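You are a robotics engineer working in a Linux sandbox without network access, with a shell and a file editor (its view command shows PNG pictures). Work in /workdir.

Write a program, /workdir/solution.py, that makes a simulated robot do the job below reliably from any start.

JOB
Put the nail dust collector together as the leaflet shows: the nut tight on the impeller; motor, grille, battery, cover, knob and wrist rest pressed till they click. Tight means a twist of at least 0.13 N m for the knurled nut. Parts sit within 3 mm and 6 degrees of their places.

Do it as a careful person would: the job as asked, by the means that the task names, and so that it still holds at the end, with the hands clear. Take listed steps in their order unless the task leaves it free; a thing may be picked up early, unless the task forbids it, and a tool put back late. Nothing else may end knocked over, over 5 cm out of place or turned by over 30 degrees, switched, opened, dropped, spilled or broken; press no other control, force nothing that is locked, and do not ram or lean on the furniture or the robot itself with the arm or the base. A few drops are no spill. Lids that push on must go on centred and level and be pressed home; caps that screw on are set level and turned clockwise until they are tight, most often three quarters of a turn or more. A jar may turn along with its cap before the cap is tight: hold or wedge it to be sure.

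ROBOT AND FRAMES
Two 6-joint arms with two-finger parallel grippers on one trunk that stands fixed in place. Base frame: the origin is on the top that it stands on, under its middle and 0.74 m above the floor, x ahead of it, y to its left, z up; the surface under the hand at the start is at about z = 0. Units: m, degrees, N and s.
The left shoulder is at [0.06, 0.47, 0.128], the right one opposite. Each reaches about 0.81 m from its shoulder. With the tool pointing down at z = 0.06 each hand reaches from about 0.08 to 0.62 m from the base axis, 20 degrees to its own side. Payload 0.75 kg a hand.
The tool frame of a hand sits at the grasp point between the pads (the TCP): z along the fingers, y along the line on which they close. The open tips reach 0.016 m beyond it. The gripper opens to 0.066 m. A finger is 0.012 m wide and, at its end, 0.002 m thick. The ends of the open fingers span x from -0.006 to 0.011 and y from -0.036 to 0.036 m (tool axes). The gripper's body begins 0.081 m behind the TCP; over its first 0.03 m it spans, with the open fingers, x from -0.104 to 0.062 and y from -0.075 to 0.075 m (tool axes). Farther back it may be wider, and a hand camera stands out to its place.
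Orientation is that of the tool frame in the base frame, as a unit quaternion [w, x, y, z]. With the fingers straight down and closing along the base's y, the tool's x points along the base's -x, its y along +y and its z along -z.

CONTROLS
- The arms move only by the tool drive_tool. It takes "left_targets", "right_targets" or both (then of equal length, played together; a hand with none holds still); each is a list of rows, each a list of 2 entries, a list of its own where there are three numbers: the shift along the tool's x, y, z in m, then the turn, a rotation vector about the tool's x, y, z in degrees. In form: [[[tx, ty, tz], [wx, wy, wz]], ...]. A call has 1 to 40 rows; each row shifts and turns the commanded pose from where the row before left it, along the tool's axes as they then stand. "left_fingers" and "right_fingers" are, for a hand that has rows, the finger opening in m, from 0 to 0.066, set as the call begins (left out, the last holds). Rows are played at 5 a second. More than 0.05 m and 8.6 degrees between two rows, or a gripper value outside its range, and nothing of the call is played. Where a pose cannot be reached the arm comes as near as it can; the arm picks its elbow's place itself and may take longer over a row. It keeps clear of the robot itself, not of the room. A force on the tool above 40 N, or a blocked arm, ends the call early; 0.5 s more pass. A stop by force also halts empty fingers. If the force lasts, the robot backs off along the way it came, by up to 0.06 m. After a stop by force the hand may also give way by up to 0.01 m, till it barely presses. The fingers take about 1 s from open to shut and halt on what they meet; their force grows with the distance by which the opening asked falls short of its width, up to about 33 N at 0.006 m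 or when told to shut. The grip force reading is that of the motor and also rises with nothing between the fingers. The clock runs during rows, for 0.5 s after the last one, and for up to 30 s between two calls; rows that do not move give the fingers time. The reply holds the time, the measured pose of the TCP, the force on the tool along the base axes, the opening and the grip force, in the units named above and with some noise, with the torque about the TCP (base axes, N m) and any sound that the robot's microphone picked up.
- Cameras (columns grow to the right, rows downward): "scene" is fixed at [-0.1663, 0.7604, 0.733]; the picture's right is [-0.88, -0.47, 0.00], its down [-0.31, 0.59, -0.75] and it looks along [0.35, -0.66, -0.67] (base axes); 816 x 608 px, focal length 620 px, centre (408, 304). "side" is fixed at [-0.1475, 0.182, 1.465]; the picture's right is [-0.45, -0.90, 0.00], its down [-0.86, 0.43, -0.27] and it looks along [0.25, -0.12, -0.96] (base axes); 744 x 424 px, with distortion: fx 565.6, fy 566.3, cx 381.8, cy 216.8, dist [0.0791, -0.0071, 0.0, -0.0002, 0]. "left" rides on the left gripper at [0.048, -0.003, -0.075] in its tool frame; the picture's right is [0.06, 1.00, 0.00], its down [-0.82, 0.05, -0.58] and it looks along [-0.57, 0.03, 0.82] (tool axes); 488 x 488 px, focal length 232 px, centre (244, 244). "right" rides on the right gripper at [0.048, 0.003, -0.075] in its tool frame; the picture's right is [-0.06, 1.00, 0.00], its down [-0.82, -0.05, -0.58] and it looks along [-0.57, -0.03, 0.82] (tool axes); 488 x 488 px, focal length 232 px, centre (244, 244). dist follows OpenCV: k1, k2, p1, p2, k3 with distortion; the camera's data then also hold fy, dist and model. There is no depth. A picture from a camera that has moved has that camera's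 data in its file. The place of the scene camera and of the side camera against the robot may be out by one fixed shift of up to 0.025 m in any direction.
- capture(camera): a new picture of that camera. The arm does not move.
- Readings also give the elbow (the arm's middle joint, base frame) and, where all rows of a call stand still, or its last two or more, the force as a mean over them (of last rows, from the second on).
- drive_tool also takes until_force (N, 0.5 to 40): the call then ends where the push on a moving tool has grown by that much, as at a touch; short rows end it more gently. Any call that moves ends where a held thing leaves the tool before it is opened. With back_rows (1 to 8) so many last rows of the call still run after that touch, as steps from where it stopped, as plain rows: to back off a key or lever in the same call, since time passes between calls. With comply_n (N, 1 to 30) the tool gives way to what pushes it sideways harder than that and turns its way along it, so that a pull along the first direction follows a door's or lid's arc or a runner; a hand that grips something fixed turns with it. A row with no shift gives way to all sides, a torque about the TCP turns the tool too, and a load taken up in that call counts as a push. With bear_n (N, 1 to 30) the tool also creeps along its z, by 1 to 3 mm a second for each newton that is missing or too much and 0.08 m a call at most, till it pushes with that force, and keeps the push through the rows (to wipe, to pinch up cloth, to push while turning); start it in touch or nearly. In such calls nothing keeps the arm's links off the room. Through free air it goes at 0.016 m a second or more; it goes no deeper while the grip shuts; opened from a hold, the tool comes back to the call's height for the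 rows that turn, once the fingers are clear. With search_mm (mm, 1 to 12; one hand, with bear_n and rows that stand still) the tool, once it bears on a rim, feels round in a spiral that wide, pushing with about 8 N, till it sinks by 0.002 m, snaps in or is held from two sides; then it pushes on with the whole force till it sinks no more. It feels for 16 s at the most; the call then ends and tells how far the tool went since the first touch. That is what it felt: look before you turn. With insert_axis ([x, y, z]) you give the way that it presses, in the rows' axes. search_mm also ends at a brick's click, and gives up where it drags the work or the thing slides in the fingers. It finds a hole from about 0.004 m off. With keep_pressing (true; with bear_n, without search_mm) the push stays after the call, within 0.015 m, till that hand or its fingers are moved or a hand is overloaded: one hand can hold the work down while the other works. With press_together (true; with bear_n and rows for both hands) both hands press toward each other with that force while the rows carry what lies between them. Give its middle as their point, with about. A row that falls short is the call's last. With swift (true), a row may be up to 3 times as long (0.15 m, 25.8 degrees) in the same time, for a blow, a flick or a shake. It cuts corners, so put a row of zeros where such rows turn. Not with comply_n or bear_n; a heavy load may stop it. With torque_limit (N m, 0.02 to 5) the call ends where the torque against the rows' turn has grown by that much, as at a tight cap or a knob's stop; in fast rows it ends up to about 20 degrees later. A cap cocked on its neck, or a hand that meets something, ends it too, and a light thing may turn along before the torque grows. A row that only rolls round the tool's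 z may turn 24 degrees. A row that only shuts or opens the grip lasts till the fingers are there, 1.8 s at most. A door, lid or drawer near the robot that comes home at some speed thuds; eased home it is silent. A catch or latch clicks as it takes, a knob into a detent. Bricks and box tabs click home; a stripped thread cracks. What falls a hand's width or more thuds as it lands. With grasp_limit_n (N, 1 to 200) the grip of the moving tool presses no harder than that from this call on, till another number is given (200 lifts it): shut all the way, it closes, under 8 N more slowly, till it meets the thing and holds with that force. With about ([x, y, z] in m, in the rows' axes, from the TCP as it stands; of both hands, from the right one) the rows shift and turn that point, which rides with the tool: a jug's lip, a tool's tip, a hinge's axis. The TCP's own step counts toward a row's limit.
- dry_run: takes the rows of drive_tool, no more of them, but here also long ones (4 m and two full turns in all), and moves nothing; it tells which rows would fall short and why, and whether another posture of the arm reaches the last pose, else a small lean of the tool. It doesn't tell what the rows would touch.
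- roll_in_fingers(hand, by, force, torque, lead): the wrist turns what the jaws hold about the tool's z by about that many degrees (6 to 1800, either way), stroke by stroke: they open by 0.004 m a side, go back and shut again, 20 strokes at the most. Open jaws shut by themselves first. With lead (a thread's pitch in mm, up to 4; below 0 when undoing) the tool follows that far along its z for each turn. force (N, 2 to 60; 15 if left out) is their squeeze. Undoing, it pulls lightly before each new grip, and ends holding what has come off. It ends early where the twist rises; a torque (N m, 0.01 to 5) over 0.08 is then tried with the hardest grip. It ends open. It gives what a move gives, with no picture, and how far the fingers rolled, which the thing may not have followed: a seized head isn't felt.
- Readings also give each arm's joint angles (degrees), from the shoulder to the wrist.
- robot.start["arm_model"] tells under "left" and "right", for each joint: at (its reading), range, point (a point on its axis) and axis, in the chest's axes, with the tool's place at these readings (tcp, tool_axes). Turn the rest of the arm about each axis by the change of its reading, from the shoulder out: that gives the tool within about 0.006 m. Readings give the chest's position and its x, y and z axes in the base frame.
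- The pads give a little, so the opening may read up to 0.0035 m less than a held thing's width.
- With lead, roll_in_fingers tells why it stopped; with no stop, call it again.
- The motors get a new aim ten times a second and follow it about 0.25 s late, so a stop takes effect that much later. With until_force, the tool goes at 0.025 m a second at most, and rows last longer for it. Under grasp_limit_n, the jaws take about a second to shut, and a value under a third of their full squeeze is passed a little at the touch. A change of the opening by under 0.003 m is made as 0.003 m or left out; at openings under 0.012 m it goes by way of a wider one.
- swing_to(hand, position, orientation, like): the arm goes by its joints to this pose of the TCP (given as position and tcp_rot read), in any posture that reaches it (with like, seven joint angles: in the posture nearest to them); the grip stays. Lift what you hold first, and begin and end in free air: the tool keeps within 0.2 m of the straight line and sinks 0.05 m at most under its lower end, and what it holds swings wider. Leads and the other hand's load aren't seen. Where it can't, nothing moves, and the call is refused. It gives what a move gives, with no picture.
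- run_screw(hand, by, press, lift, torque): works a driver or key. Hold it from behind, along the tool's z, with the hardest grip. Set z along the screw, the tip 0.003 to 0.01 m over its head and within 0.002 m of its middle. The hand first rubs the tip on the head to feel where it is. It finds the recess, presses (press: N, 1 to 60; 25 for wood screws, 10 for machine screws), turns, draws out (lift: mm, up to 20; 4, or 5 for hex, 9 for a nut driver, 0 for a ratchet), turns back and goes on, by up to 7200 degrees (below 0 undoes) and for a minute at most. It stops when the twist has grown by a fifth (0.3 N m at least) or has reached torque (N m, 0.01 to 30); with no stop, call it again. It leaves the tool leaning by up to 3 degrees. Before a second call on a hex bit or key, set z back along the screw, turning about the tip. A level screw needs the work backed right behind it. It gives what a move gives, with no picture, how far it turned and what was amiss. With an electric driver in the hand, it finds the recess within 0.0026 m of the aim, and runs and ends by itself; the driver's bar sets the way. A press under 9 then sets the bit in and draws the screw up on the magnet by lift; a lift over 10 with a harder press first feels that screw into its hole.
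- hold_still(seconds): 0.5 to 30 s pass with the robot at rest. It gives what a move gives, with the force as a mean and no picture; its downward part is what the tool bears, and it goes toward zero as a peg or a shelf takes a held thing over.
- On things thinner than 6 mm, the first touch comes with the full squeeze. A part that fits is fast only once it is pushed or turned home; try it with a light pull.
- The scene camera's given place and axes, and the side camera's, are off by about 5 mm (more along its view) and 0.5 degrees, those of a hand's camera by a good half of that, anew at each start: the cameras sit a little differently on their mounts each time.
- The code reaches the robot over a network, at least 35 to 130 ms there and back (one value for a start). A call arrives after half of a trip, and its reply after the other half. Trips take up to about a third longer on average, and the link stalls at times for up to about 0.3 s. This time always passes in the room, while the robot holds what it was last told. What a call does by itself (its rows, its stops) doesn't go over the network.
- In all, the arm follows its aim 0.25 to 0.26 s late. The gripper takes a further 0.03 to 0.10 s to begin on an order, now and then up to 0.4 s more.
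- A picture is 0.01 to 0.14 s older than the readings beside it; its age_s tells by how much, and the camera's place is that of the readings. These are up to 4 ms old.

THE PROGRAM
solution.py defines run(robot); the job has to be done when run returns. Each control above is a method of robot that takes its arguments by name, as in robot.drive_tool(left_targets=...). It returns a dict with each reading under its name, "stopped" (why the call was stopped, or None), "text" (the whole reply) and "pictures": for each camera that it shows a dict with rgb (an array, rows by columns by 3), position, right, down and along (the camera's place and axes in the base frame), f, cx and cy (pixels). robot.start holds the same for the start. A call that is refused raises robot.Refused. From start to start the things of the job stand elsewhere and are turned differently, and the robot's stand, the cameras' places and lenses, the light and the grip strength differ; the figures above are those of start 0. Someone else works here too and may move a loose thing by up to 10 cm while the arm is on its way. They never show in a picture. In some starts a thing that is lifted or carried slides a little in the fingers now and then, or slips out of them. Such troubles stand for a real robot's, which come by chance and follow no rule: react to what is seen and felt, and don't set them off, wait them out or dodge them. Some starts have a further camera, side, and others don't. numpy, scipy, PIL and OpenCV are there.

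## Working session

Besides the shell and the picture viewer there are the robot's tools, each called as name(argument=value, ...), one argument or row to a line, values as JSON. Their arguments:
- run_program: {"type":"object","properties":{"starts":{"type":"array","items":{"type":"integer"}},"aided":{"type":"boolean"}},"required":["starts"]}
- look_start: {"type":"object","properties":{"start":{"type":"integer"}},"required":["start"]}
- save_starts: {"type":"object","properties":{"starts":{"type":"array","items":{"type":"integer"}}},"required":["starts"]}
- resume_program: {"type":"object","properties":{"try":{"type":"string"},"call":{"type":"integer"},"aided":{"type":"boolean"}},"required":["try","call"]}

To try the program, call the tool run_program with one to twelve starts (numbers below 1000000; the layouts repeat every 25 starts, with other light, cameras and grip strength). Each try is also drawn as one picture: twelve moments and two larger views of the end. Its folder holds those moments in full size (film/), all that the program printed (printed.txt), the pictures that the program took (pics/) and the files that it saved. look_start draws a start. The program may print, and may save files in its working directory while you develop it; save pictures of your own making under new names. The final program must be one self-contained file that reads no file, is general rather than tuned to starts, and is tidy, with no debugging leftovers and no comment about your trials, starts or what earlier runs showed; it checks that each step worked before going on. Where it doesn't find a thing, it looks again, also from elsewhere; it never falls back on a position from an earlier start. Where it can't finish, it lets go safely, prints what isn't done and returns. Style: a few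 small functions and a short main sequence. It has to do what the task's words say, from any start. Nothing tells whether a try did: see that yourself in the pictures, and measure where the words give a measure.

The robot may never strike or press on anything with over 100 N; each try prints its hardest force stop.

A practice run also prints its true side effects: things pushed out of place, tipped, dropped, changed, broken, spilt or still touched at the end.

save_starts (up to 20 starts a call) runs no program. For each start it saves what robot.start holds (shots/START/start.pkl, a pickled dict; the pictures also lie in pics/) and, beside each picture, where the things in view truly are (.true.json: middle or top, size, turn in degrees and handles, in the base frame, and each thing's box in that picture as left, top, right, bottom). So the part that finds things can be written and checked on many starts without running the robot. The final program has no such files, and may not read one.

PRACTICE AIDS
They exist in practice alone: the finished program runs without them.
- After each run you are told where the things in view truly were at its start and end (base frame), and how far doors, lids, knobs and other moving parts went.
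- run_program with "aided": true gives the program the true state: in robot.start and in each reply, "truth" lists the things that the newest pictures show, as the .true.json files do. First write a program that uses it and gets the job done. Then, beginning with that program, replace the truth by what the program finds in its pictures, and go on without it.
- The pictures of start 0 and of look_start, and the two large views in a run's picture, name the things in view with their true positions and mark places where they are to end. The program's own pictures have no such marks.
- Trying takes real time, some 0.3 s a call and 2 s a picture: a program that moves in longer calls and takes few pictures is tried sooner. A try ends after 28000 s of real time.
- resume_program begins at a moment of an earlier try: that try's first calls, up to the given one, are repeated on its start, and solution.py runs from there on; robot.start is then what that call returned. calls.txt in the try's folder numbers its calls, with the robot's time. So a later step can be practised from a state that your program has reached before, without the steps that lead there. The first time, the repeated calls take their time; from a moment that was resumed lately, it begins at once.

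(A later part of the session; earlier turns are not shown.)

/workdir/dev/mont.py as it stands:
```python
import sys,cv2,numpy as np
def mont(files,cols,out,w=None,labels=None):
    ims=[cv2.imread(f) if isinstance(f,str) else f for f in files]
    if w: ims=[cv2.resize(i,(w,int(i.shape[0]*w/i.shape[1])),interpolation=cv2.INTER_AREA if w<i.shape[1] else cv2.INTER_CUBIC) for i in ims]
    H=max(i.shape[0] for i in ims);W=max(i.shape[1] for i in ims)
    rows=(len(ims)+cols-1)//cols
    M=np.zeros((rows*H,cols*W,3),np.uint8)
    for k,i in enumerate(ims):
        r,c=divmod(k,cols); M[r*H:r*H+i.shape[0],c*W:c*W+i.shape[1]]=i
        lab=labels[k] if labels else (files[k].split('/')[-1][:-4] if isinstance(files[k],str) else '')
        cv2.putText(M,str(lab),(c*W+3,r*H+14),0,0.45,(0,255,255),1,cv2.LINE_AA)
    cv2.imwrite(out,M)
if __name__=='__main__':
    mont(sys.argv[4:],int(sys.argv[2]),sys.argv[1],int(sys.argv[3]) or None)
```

View /workdir/dev/m.png

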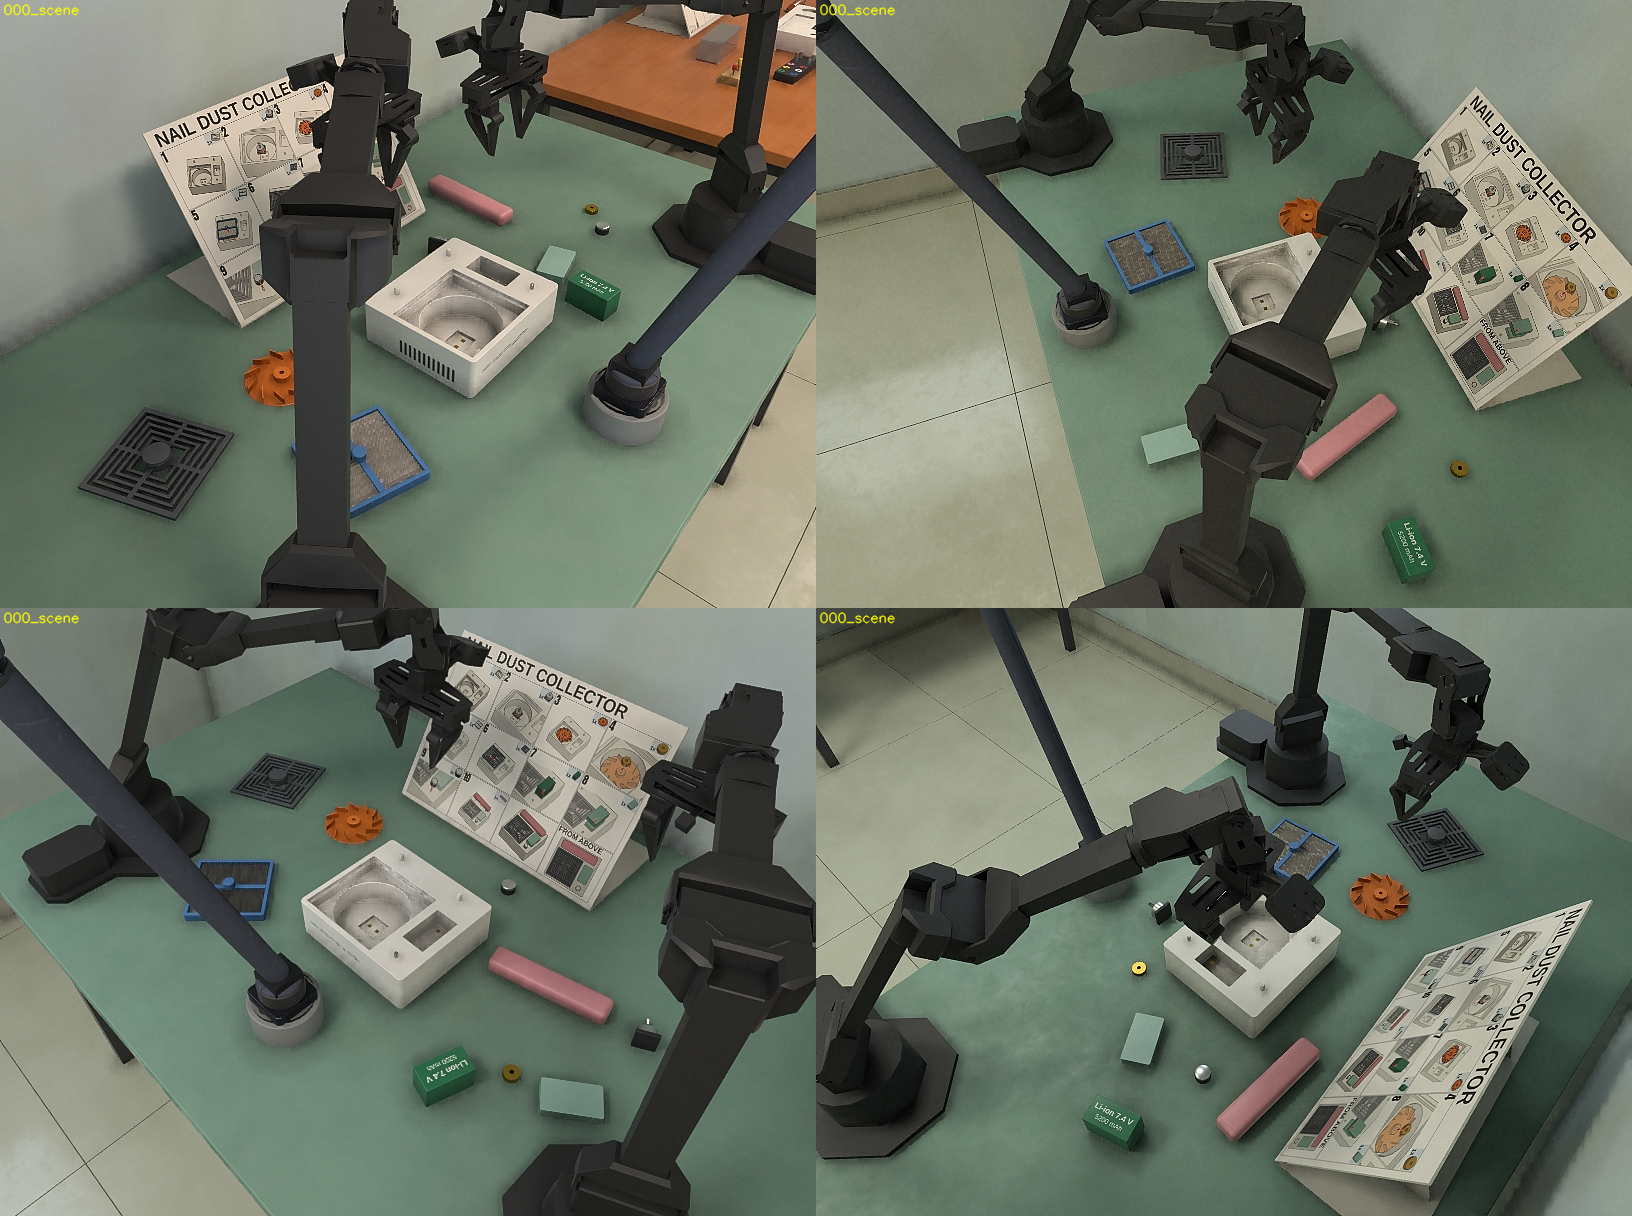

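View /workdir/dev/m2.png

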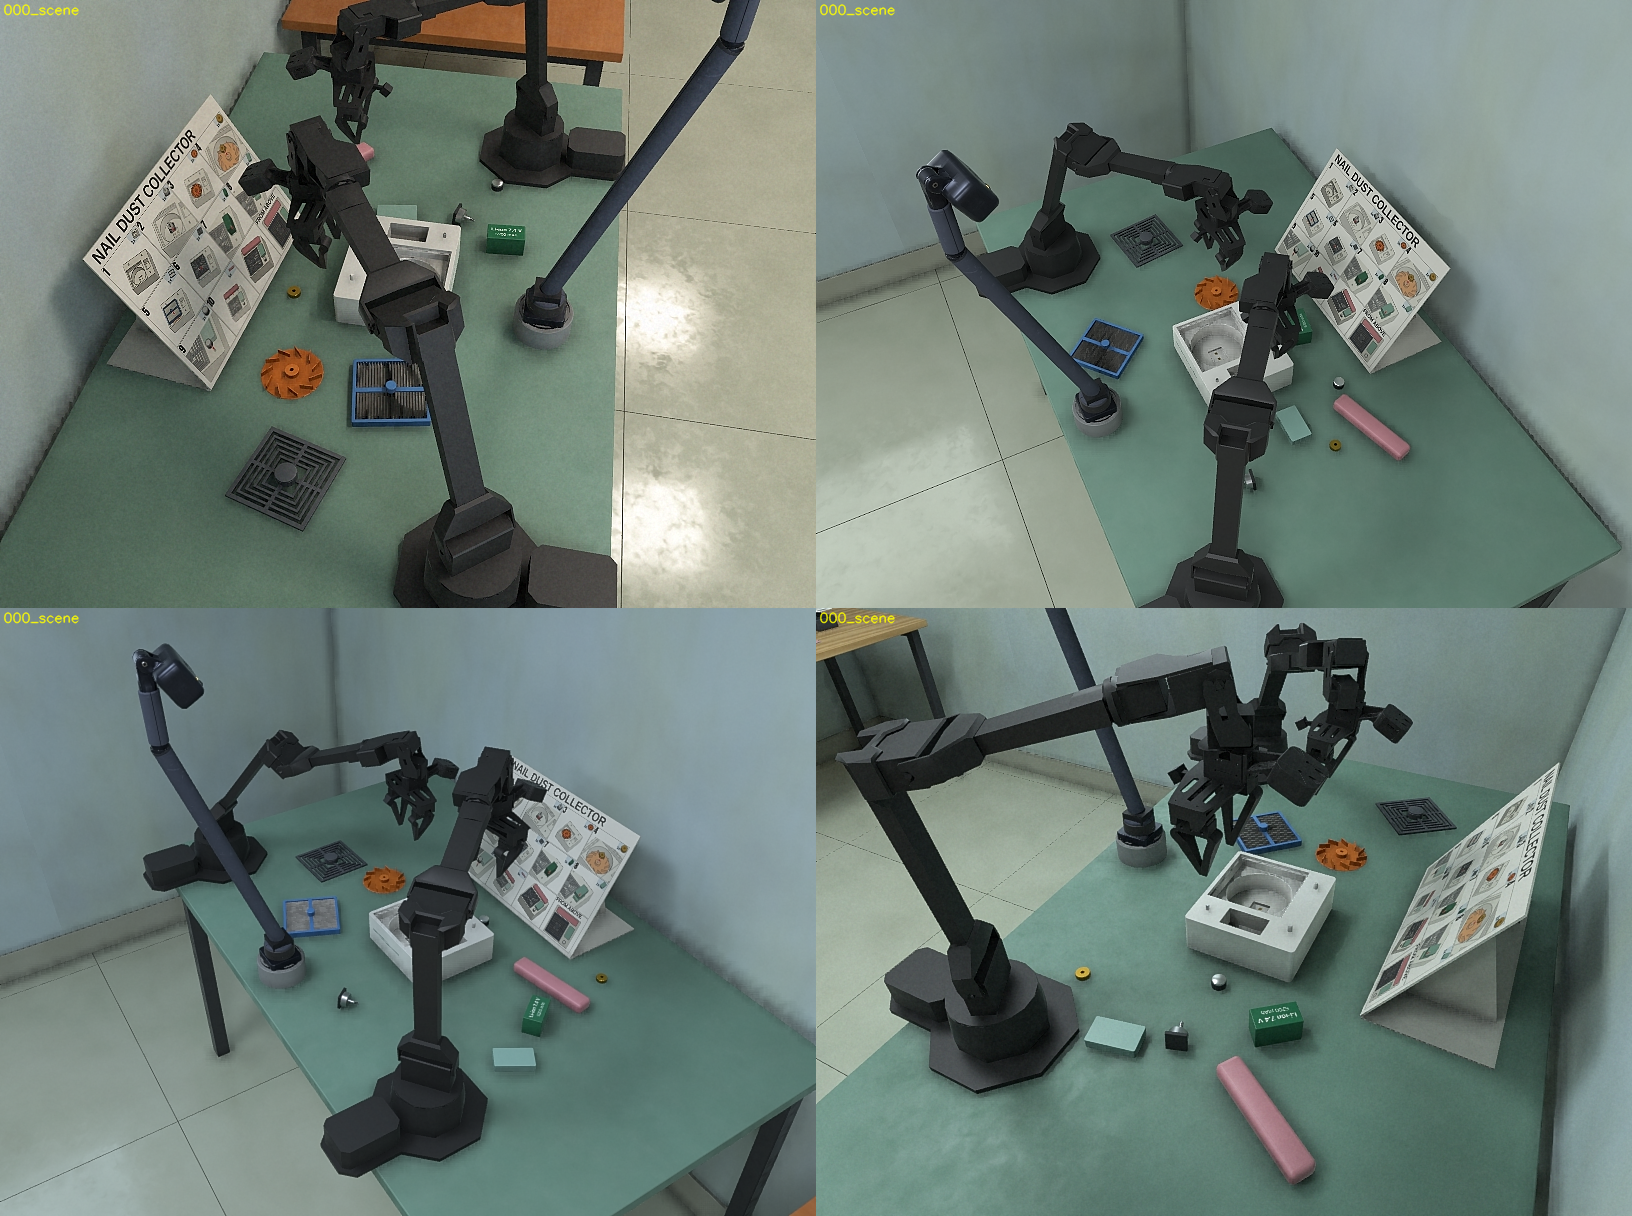

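```bash
cd /workdir; cat > dev/base0.py <<'E'
import numpy as np, pickle
from scipy.spatial.transform import Rotation as Rot
DOWN=np.diag([-1.,1,-1])
def Rz(d): return Rot.from_euler('z',d,degrees=True).as_matrix()
def Ry(d): return Rot.from_euler('y',d,degrees=True).as_matrix()
def Rx(d): return Rot.from_euler('x',d,degrees=True).as_matrix()
def qmat(q): return Rot.from_quat([q[1],q[2],q[3],q[0]]).as_matrix()
LOG=[]
def keep(r,tag):
    LOG.append((tag,{k:v for k,v in r.items()}))
    return r
def dump(): pickle.dump(LOG,open('log.pkl','wb'))
class Arm:
    def __init__(s,robot,n):
        s.robot=robot;s.n=n;s.read(robot.start);s.cp=s.p.copy();s.cR=s.R.copy()
    def read(s,r):
        s.r=r;s.p=np.array(r[s.n+'_position']);s.R=qmat(r[s.n+'_tcp_rot'])
    def rows(s,p,R,step=0.03,turn=7):
        rv=Rot.from_matrix(s.cR.T@R).as_rotvec(degrees=True)
        n=int(max(1,np.ceil(np.linalg.norm(p-s.cp)/step),np.ceil(np.linalg.norm(rv)/turn)))
        d=(p-s.cp)/n;Q=s.cR;out=[]
        for i in range(n):
            out.append([(Q.T@d).tolist(),(rv/n).tolist()]);Q=Q@Rot.from_rotvec(rv/n,degrees=True).as_matrix()
        return out
    def go(s,p,R,fingers=None,step=0.03,**kw):
        p=np.array(p,float)
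        a={s.n+'_targets':s.rows(p,R,step)}
        if fingers is not None:a[s.n+'_fingers']=fingers
        r=keep(s.robot.drive_tool(**a,**kw),'go');s.read(r);s.cp=p;s.cR=R
        print(s.n,'err mm',np.round((s.p-p)*1e3,1),'deg',np.round(Rot.from_matrix(s.R@R.T).as_rotvec(degrees=True),2),r['stopped'],list(r['pictures']),r[s.n+'_ft_force'],r['time'])
        return r
    def cap(s,tag=''):
        return keep(s.robot.capture(camera=s.n),'cap '+tag)
E
cat dev/base0.py > solution.py; cat >> solution.py <<'E'
def run(robot):
    L=Arm(robot,'left');R=Arm(robot,'right');keep(robot.start,'start')
    print(robot.start.keys())
    r=L.go([0.3,0.35,0.25],DOWN); print(r['text']); print(r.keys())
    for y in (-0.2,-0.11,-0.02,0.07):
        for (x,z) in ((0.49,0.235),(0.44,0.15)):
            R.go([x,y,z],Ry(-15)@DOWN); r=R.cap('leaf')
    print(r['text'])
    R.go([0.35,-0.05,0.25],DOWN)
    R.go([0.30,-0.05,0.2],DOWN);R.cap()
    R.go([0.30,-0.05,0.13],DOWN);R.cap()
    R.go([0.26,-0.05,0.13],Ry(20)@DOWN);R.cap()
    R.go([0.26,-0.12,0.13],Ry(20)@DOWN);R.cap()
    R.go([0.36,-0.12,0.13],Ry(20)@DOWN);R.cap()
    R.go([0.22,-0.3,0.2],DOWN);R.cap()
    R.go([0.19,-0.3,0.07],DOWN);R.cap()
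    R.go([0.19,-0.3,0.07],Rz(80)@DOWN);R.cap()
    R.go([0.19,-0.3,0.07],Rz(-80)@DOWN);R.cap()
    R.go([0.19,-0.3,0.2],DOWN)
    L.go([0.34,0.19,0.06],DOWN);L.cap()
    L.go([0.16,0.19,0.08],DOWN);L.cap()
    L.go([0.28,0.44,0.08],DOWN);L.cap()
    dump()
E
```

```text
(no output)
```

run_program(
  starts=[0],
  aided=true,
)

```text
start 0: the program ran to its end; ended at 45 s after 43 calls; force stops 1, the hardest at 46 N; side effects: none; picture: runs/003_start0/film.png
truly, at the start (base frame, m): fan impeller middle [0.333, 0.19, 0.006], turned -176.0 degrees; pleated filter middle [0.137, 0.173, 0.013], turned -84.0 degrees; fan motor middle [0.18, -0.3, 0.015], turned -82.0 degrees; knurled nut middle [0.128, -0.285, 0.005], turned -142.0 degrees; intake grille middle [0.265, 0.444, 0.009], turned 43.0 degrees; battery pack middle [0.273, -0.235, 0.021], turned 82.0 degrees; battery cover middle [0.222, -0.394, 0.008], turned -48.0 degrees; fan knob middle [0.059, -0.129, 0.008], turned 172.0 degrees; wrist rest middle [0.368, -0.378, 0.013], turned -95.0 degrees; dust collector housing middle [0.26, -0.05, 0.041], turned -90.0 degrees; dust collector leaflet middle [0.591, -0.064, 0.133], turned -93.0 degrees
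truly, at the end (base frame, m): fan impeller middle [0.333, 0.19, 0.006], turned -176.0 degrees; pleated filter middle [0.137, 0.173, 0.013], turned -84.0 degrees; fan motor middle [0.18, -0.3, 0.015], turned -82.0 degrees; knurled nut middle [0.128, -0.285, 0.005], turned -142.0 degrees; intake grille middle [0.265, 0.444, 0.009], turned 43.0 degrees; battery pack middle [0.273, -0.235, 0.021], turned 82.0 degrees; battery cover middle [0.222, -0.394, 0.008], turned -48.0 degrees; fan knob middle [0.059, -0.129, 0.008], turned 172.0 degrees; wrist rest middle [0.368, -0.378, 0.013], turned -95.0 degrees; dust collector housing middle [0.26, -0.05, 0.041], turned -90.0 degrees
.0, 0.0, 1.0]]
dict_keys(['stopped', 'text', 'time', 'left_position', 'left_tcp_rot', 'left_ft_force', 'left_wrist_torque', 'left_width', 'left_grip_force', 'left_joint angles', 'left_elbow', 'right_position', 'right_tcp_rot', 'right_ft_force', 'right_wrist_torque', 'right_width', 'right_grip_force', 'right_joint angles', 'right_elbow', "left joints allow a turn about the tool's z of", 'chest position', 'chest axes', 'truth', 'pictures'])
right err mm [-0.5 -3.  -1.4] deg [-0.42  0.64 -0.29] None [] [-6.4, -6.0, -4.0] 4.6
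right err mm [ 3.1 -1.  -5.7] deg [-0.57  0.86 -0.07] None [] [7.1, 4.6, 0.5] 6.0
right err mm [ 2.9 -2.  -2.3] deg [-0.41  0.18 -0.4 ] None [] [-6.8, -6.4, -4.5] 7.7
right err mm [ 2.5 -0.9 -8.3] deg [-1.14  0.75 -0.15] None [] [7.7, 7.0, 1.8] 9.1
right err mm [-19.3 -41.6 -39.1] deg [-0.52  0.07 -0.42] None [] [-4.3, -6.0, -1.6] 10.5
right err mm [-18.3 -40.4 -48.9] deg [-1.38  0.64 -0.07] None [] [7.3, 8.1, 0.5] 12.0
right err mm [-43.4 -87.2 -83. ] deg [-0.52 -0.06 -0.42] None [] [-2.9, -5.2, -1.1] 13.3
right err mm [-44.1 -84.5 -93.1] deg [-1.51  0.52  0.03] None [] [7.2, 10.5, -0.1] 14.8
taken
right err mm [-46.9 -80.7 -86.7] deg [-0.69 -0.46  0.34] None [] [4.0, 6.3, 1.6] 16.8
right err mm [-44.3 -84.7 -85.4] deg [-0.8  -0.23  0.23] None [] [4.2, 5.6, 0.4] 18.0
right err mm [-44.4 -83.5 -42. ] deg [ 1.37 -1.49  0.34] stopped in row 3 (right hand): the force on the tool passed its limit at 46 N (the readings are from after the stop); the commanded pose is now the measured one [] [-1.4, -3.2, 2.3] 19.4
right err mm [-37.4 -85.  -41. ] deg [ 1.79 -2.62 -0.43] None [] [0.1, -3.5, 1.9] 20.7
right err mm [-44.5 -79.1 -46.3] deg [ 1.45 -1.36  0.33] None [] [3.9, 5.6, -2.2] 21.9
right err mm [-47.4 -81.5 -42.9] deg [ 1.68 -1.23  0.29] None [] [-4.5, -3.5, -0.7] 23.4
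right err mm [-43.6 -81.6 -51.5] deg [ 2.41 -1.37  0.34] None [] [0.4, 3.7, 1.2] 25.6
right err mm [-24.1 -81.8  33.6] deg [ 2.52 -1.49  0.11] None [] [1.6, -1.9, 1.8] 26.8
right err mm [-24.3 -81.8  32.4] deg [ 2.29 -1.66 -0.39] None [] [1.3, 0.8, 2.0] 29.8
right err mm [-24.8 -81.7  32. ] deg [ 2.11 -1.77  5.78] None [] [-0.8, 0.3, 0.9] 35.0
right err mm [-29.4 -87.9  27.2] deg [ 1.83 -1.15  4.47] None [] [-2.0, -0.1, -3.7] 38.1
left err mm [-4.   3.   0.1] deg [-0.11  0.23  0.  ] None [] [-3.5, 4.7, -0.2] 40.5
left err mm [ 1.8 -2.4 -1.5] deg [-0.11 -0.34  0.  ] None [] [1.4, -4.9, 0.2] 42.5
left err mm [-5.4 -3.1 -3.5] deg [-0.8   0.11  0.23] None [] [-3.7, 0.3, -0.6] 45.2
```

```bash
cd /workdir; ls runs/003_start0 runs/003_start0/*/; head -c 5000 runs/003_start0/printed.txt; cat runs/003_start0/calls.txt | cut -c1-200 | head -20; python3 - <<'E'
import pickle
L=pickle.load(open('runs/003_start0/log.pkl','rb'))
for t,r in L[9:12]: print(t,r['text'],'\n', r.keys())
print(L[3][1]['truth'])
print(L[0][1]['truth'])
E
```

```text
runs/003_start0:
calls.txt
film
film.png
log.pkl
pics
printed.txt
solution.py

runs/003_start0/film/:
00_0s.png
01_6s.png
02_6s.png
03_12s.png
04_18s.png
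05_23s.png
06_23s.png
07_30s.png
08_35s.png
09_40s.png
10_40s.png
11_45s.png

runs/003_start0/pics/:
000_left.json
000_left.png
000_right.json
000_right.png
000_scene.json
000_scene.png
000_side.json
000_side.png
003_right.json
003_right.png
006_right.json
006_right.png
008_right.json
008_right.png
010_right.json
010_right.png
012_right.json
012_right.png
015_right.json
015_right.png
017_right.json
017_right.png
019_right.json
019_right.png
023_right.json
023_right.png
025_right.json
025_right.png
027_right.json
027_right.png
029_right.json
029_right.png
032_right.json
032_right.png
034_right.json
034_right.png
036_right.json
036_right.png
039_right.json
039_right.png
042_right.json
042_right.png
046_left.json
046_left.png
048_left.json
048_left.png
050_left.json
050_left.png
dict_keys(['stopped', 'text', 'time', 'left_position', 'left_tcp_rot', 'left_ft_force', 'left_wrist_torque', 'left_width', 'left_grip_force', 'left_joint angles', 'left_elbow', 'right_position', 'right_tcp_rot', 'right_ft_force', 'right_wrist_torque', 'right_width', 'right_grip_force', 'right_joint angles', 'right_elbow', 'chest position', 'chest axes', 'truth', 'pictures', 'arm_model'])
left err mm [ 0.6 -1.1 -1.1] deg [-0.46 -0.11  0.34] None [] [2.9, -1.9, 1.9] 2.6
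time: 2.6
left_position: [0.3006, 0.3489, 0.2489]
left_tcp_rot: [0.001, -0.003, 1.0, -0.004]
left_ft_force: [2.9, -1.9, 1.9]
left_wrist_torque: [-0.01, -0.11, 0.09]
left_width: 0.066
left_grip_force: 0.1
left_joint angles: [26.4, -17.1, 0.0, 104.0, 0.4, 92.8, 26.7]
left_elbow: [0.032, 0.484, 0.432]
right_position: [0.3301, -0.3128, 0.2322]
right_tcp_rot: [-0.009, -0.001, 1.0, -0.005]
right_ft_force: [-0.3, -0.1, -0.8]
right_wrist_torque: [0.05, -0.06, 0.0]
right_width: 0.066
right_grip_force: 0.0
right_joint angles: [30.2, -8.1, 0.0, 98.4, 0.0, 90.9, 30.0]
right_elbow: [0.0739, -0.4621, 0.4331]
left joints allow a turn about the tool's z of: [200.0, -140.0]
chest position: [0.0001, 0.0001, 0.1282]
chest axes: [[1.0, 0.0, 0.0], [0.0, 1.0, 0.0], [0.0, 0.0, 1.0]]
dict_keys(['stopped', 'text', 'time', 'left_position', 'left_tcp_rot', 'left_ft_force', 'left_wrist_torque', 'left_width', 'left_grip_force', 'left_joint angles', 'left_elbow', 'right_position', 'right_tcp_rot', 'right_ft_force', 'right_wrist_torque', 'right_width', 'right_grip_force', 'right_joint angles', 'right_elbow', "left joints allow a turn about the tool's z of", 'chest position', 'chest axes', 'truth', 'pictures'])
right err mm [-0.5 -3.  -1.4] deg [-0.42  0.64 -0.29] None [] [-6.4, -6.0, -4.0] 4.6
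right err mm [ 3.1 -1.  -5.7] deg [-0.57  0.86 -0.07] None [] [7.1, 4.6, 0.5] 6.0
right err mm [ 2.9 -2.  -2.3] deg [-0.41  0.18 -0.4 ] None [] [-6.8, -6.4, -4.5] 7.7
right err mm [ 2.5 -0.9 -8.3] deg [-1.14  0.75 -0.15] None [] [7.7, 7.0, 1.8] 9.1
right err mm [-19.3 -41.6 -39.1] deg [-0.52  0.07 -0.42] None [] [-4.3, -6.0, -1.6] 10.5
right err mm [-18.3 -40.4 -48.9] deg [-1.38  0.64 -0.07] None [] [7.3, 8.1, 0.5] 12.0
right err mm [-43.4 -87.2 -83. ] deg [-0.52 -0.06 -0.42] None [] [-2.9, -5.2, -1.1] 13.3
right err mm [-44.1 -84.5 -93.1] deg [-1.51  0.52  0.03] None [] [7.2, 10.5, -0.1] 14.8
taken
right err mm [-46.9 -80.7 -86.7] deg [-0.69 -0.46  0.34] None [] [4.0, 6.3, 1.6] 16.8
right err mm [-44.3 -84.7 -85.4] deg [-0.8  -0.23  0.23] None [] [4.2, 5.6, 0.4] 18.0
right err mm [-44.4 -83.5 -42. ] deg [ 1.37 -1.49  0.34] stopped in row 3 (right hand): the force on the tool passed its limit at 46 N (the readings are from after the stop); the commanded pose is now the measured one [] [-1.4, -3.2, 2.3] 19.4
right err mm [-37.4 -85.  -41. ] deg [ 1.79 -2.62 -0.43] None [] [0.1, -3.5, 1.9] 20.7
right err mm [-44.5 -79.1 -46.3] deg [ 1.45 -1.36  0.33] None [] [3.9, 5.6, -2.2] 21.9
right err mm [-47.4 -81.5 -42.9] deg [ 1.68 -1.23  0.29] None [] [-4.5, -3.5, -0.7] 23.4
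right err mm [-43.6 -81.6 -51.5] deg [ 2.41 -1.37  0.34] None [] [0.4, 3.7, 1.2] 25.6
right err mm [-24.1 -81.8  33.6] deg [ 2.52 -1.49  0.11] None [] [1.6, -1.9, 1.8] 26.8
right err mm [-24.3 -81.8  32.4] deg [ 2.29 -1.66 -0.39] None [] [1.3, 0.8, 2.0] 29.8
right err mm [-24.8 -81.7  32. ] deg [ 2.11 -1.77  5.78] None [] [-0.8, 0.3, 0.9] 35.0
right err mm [-29.4 -87.9  27.2] deg [ 1.83 -1.15  4.47] None [] [-2.0, -0.1, -3.7] 38.1
left err mm [-4.   3.   0.1] deg [-0.11  0.23  0.  ] None [] [-3.5, 4.7, -0.2] 40.5
left err mm [ 1.8 -2.4 -1.5] deg [-0.11 -0.34  0.  ] None [] [1.4, -4.9, 0.2] 42.5
left err mm [-5.4 -3.1 -3.5] deg [-0.8   0.11  0.23] None [] [-3.7, 0.3, -0.6] 45.2
1 2.6 s drive_tool
2 4.6 s drive_tool
3 4.6 s capture
4 6.0 s drive_tool
5 6.1 s capture
6 7.7 s drive_tool
7 7.8 s capture
8 9.1 s drive_tool
9 9.2 s capture
10 10.5 s drive_tool
11 10.6 s capture
12 12.0 s drive_tool
13 12.1 s capture
14 13.3 s drive_tool
15 13.3 s capture
16 14.8 s drive_tool
17 14.8 s capture
18 16.8 s drive_tool
19 18.0 s drive_tool
20 18.0 s capture
cap leaf taken 
 dict_keys(['stopped', 'text', 'taken', 'truth', 'pictures'])
go time: 10.5
left_position: [0.299, 0.3497, 0.2482]
left_tcp_rot: [0.0, -0.002, 1.0, -0.004]
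left_ft_force: [2.9, -2.6, 1.4]
left_wrist_torque: [0.02, -0.06, 0.08]
left_width: 0.066
left_grip_force: 0.1
left_joint angles: [26.4, -17.3, 0.0, 104.3, 0.5, 92.9, 26.6]
left_elbow: [0.0309, 0.484, 0.4319]
right_position: [0.4707, -0.0616, 0.1959]
right_tcp_rot: [0.13, 0.003, 0.992, -0.005]
right_ft_force: [-4.3, -6.0, -1.6]
right_wrist_torque: [0.07, 0.03, -0.05]
right_width: 0.066
right_grip_force: 0.1
right_joint angles: [48.8, 50.0, 0.0, 17.7, -11.8, 102.6, 45.6]
right_elbow: [0.2371, -0.2679, 0.2751]
right hand out of reach, approached as far as the arm can: row 3 (row 3: the arm is stretched; short by 0.004 m and 0.0 degrees)
right joints allow a turn about the tool's z of: [130.0, -220.0]
chest position: [0.0001, 0.0001, 0.1282]
chest axes: [[1.0, 0.0, 0.0], [0.0, 1.0, 0.0], [0.0, 0.0, 1.0]] 
 dict_keys(['stopped', 'text', 'time', 'left_position', 'left_tcp_rot', 'left_ft_force', 'left_wrist_torque', 'left_width', 'left_grip_force', 'left_joint angles', 'left_elbow', 'right_position', 'right_tcp_rot', 'right_ft_force', 'right_wrist_torque', 'right_width', 'right_grip_force', 'right_joint angles', 'right_elbow', 'right hand out of reach, approached as far as the arm can', "right joints allow a turn about the tool's z of", 'chest position', 'chest axes', 'truth', 'pictures'])
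cap leaf taken 
 dict_keys(['stopped', 'text', 'taken', 'truth', 'pictures'])
[{'name': 'fan impeller', 'centre': [0.333, 0.19, 0.006], 'size': [0.104, 0.104, 0.012], 'yaw': -176.0, 'tilt': 0, 'foot_top_z': [0.0, 0.012]}, {'name': 'pleated filter', 'centre': [0.137, 0.173, 0.013], 'size': [0.125, 0.125, 0.026], 'yaw': -84.0, 'tilt': 0, 'foot_top_z': [0.0, 0.026]}, {'name': 'fan motor', 'centre': [0.18, -0.3, 0.015], 'size': [0.032, 0.032, 0.04], 'yaw': -82.0, 'tilt': 95, 'foot_top_z': [-0.003, 0.032]}, {'name': 'knurled nut', 'centre': [0.128, -0.285, 0.005], 'size': [0.024, 0.024, 0.009], 'yaw': -142.0, 'tilt': 0, 'foot_top_z': [0.0, 0.009]}, {'name': 'intake grille', 'centre': [0.265, 0.444, 0.009], 'size': [0.133, 0.133, 0.017], 'yaw': 43.0, 'tilt': 0, 'foot_top_z': [0.0, 0.017]}, {'name': 'battery pack', 'centre': [0.273, -0.235, 0.021], 'size': [0.038, 0.07, 0.042], 'yaw': 82.0, 'tilt': 0, 'foot_top_z': [0.0, 0.042]}, {'name': 'battery cover', 'centre': [0.222, -0.394, 0.008], 'size': [0.045, 0.077, 0.016], 'yaw': -48.0, 'tilt': 0, 'foot_top_z': [0.0, 0.016]}, {'name': 'fan knob', 'centre': [0.059, -0.129, 0.008], 'size': [0.024, 0.024, 0.016], 'yaw': 172.0, 'tilt': 0, 'foot_top_z': [0.0, 0.016]}, {'name': 'wrist rest', 'centre': [0.368, -0.378, 0.013], 'size': [0.18, 0.038, 0.026], 'yaw': -95.0, 'tilt': 0, 'foot_top_z': [0.0, 0.026]}, {'name': 'dust collector leaflet', 'centre': [0.591, -0.064, 0.133], 'size': [0.42, 0.193, 0.265], 'yaw': -93.0, 'tilt': 0, 'foot_top_z': [0.0, 0.265]}, {'name': 'dust collector housing', 'centre': [0.26, -0.05, 0.041], 'size': [0.21, 0.19, 0.081], 'yaw': -90.0, 'tilt': 0, 'foot_top_z': [0.0, 0.081]}]
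[{'name': 'fan impeller', 'centre': [0.333, 0.19, 0.006], 'size': [0.104, 0.104, 0.012], 'yaw': -176.0, 'tilt': 0, 'foot_top_z': [0.0, 0.012]}, {'name': 'pleated filter', 'centre': [0.137, 0.173, 0.013], 'size': [0.125, 0.125, 0.026], 'yaw': -84.0, 'tilt': 0, 'foot_top_z': [0.0, 0.026]}, {'name': 'fan motor', 'centre': [0.18, -0.3, 0.015], 'size': [0.032, 0.032, 0.04], 'yaw': -82.0, 'tilt': 95, 'foot_top_z': [-0.003, 0.032]}, {'name': 'knurled nut', 'centre': [0.128, -0.285, 0.005], 'size': [0.024, 0.024, 0.009], 'yaw': -142.0, 'tilt': 0, 'foot_top_z': [0.0, 0.009]}, {'name': 'intake grille', 'centre': [0.265, 0.444, 0.009], 'size': [0.133, 0.133, 0.017], 'yaw': 43.0, 'tilt': 0, 'foot_top_z': [0.0, 0.017]}, {'name': 'battery pack', 'centre': [0.273, -0.235, 0.021], 'size': [0.038, 0.07, 0.042], 'yaw': 82.0, 'tilt': 0, 'foot_top_z': [0.0, 0.042]}, {'name': 'battery cover', 'centre': [0.222, -0.394, 0.008], 'size': [0.045, 0.077, 0.016], 'yaw': -48.0, 'tilt': 0, 'foot_top_z': [0.0, 0.016]}, {'name': 'fan knob', 'centre': [0.059, -0.129, 0.008], 'size': [0.024, 0.024, 0.016], 'yaw': 172.0, 'tilt': 0, 'foot_top_z': [0.0, 0.016]}, {'name': 'wrist rest', 'centre': [0.368, -0.378, 0.013], 'size': [0.18, 0.038, 0.026], 'yaw': -95.0, 'tilt': 0, 'foot_top_z': [0.0, 0.026]}, {'name': 'dust collector housing', 'centre': [0.26, -0.05, 0.041], 'size': [0.21, 0.19, 0.081], 'yaw': -90.0, 'tilt': 0, 'foot_top_z': [0.0, 0.081]}, {'name': 'dust collector leaflet', 'centre': [0.591, -0.064, 0.133], 'size': [0.42, 0.193, 0.265], 'yaw': -93.0, 'tilt': 0, 'foot_top_z': [0.0, 0.265]}]
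```

```bash
cd /workdir; cat > dev/leaf.py <<'E'
import json,cv2,numpy as np,sys
sys.path.insert(0,'dev')
from mont import mont
fs=[f'runs/003_start0/pics/{n:03d}_right.png' for n in (3,6,8,10,12,15,17,19)]
mont([cv2.rotate(cv2.imread(f),cv2.ROTATE_180) for f in fs[:6]],3,'dev/m.png',650)
fs=[f'runs/003_start0/pics/{n:03d}_right.png' for n in (23,25,27,29,32,34,36,39,42)]+[f'runs/003_start0/pics/{n:03d}_left.png' for n in (46,48,50)]
mont(fs,4,'dev/m2.png')
E
python3 dev/leaf.py
```

```text
(no output)
```

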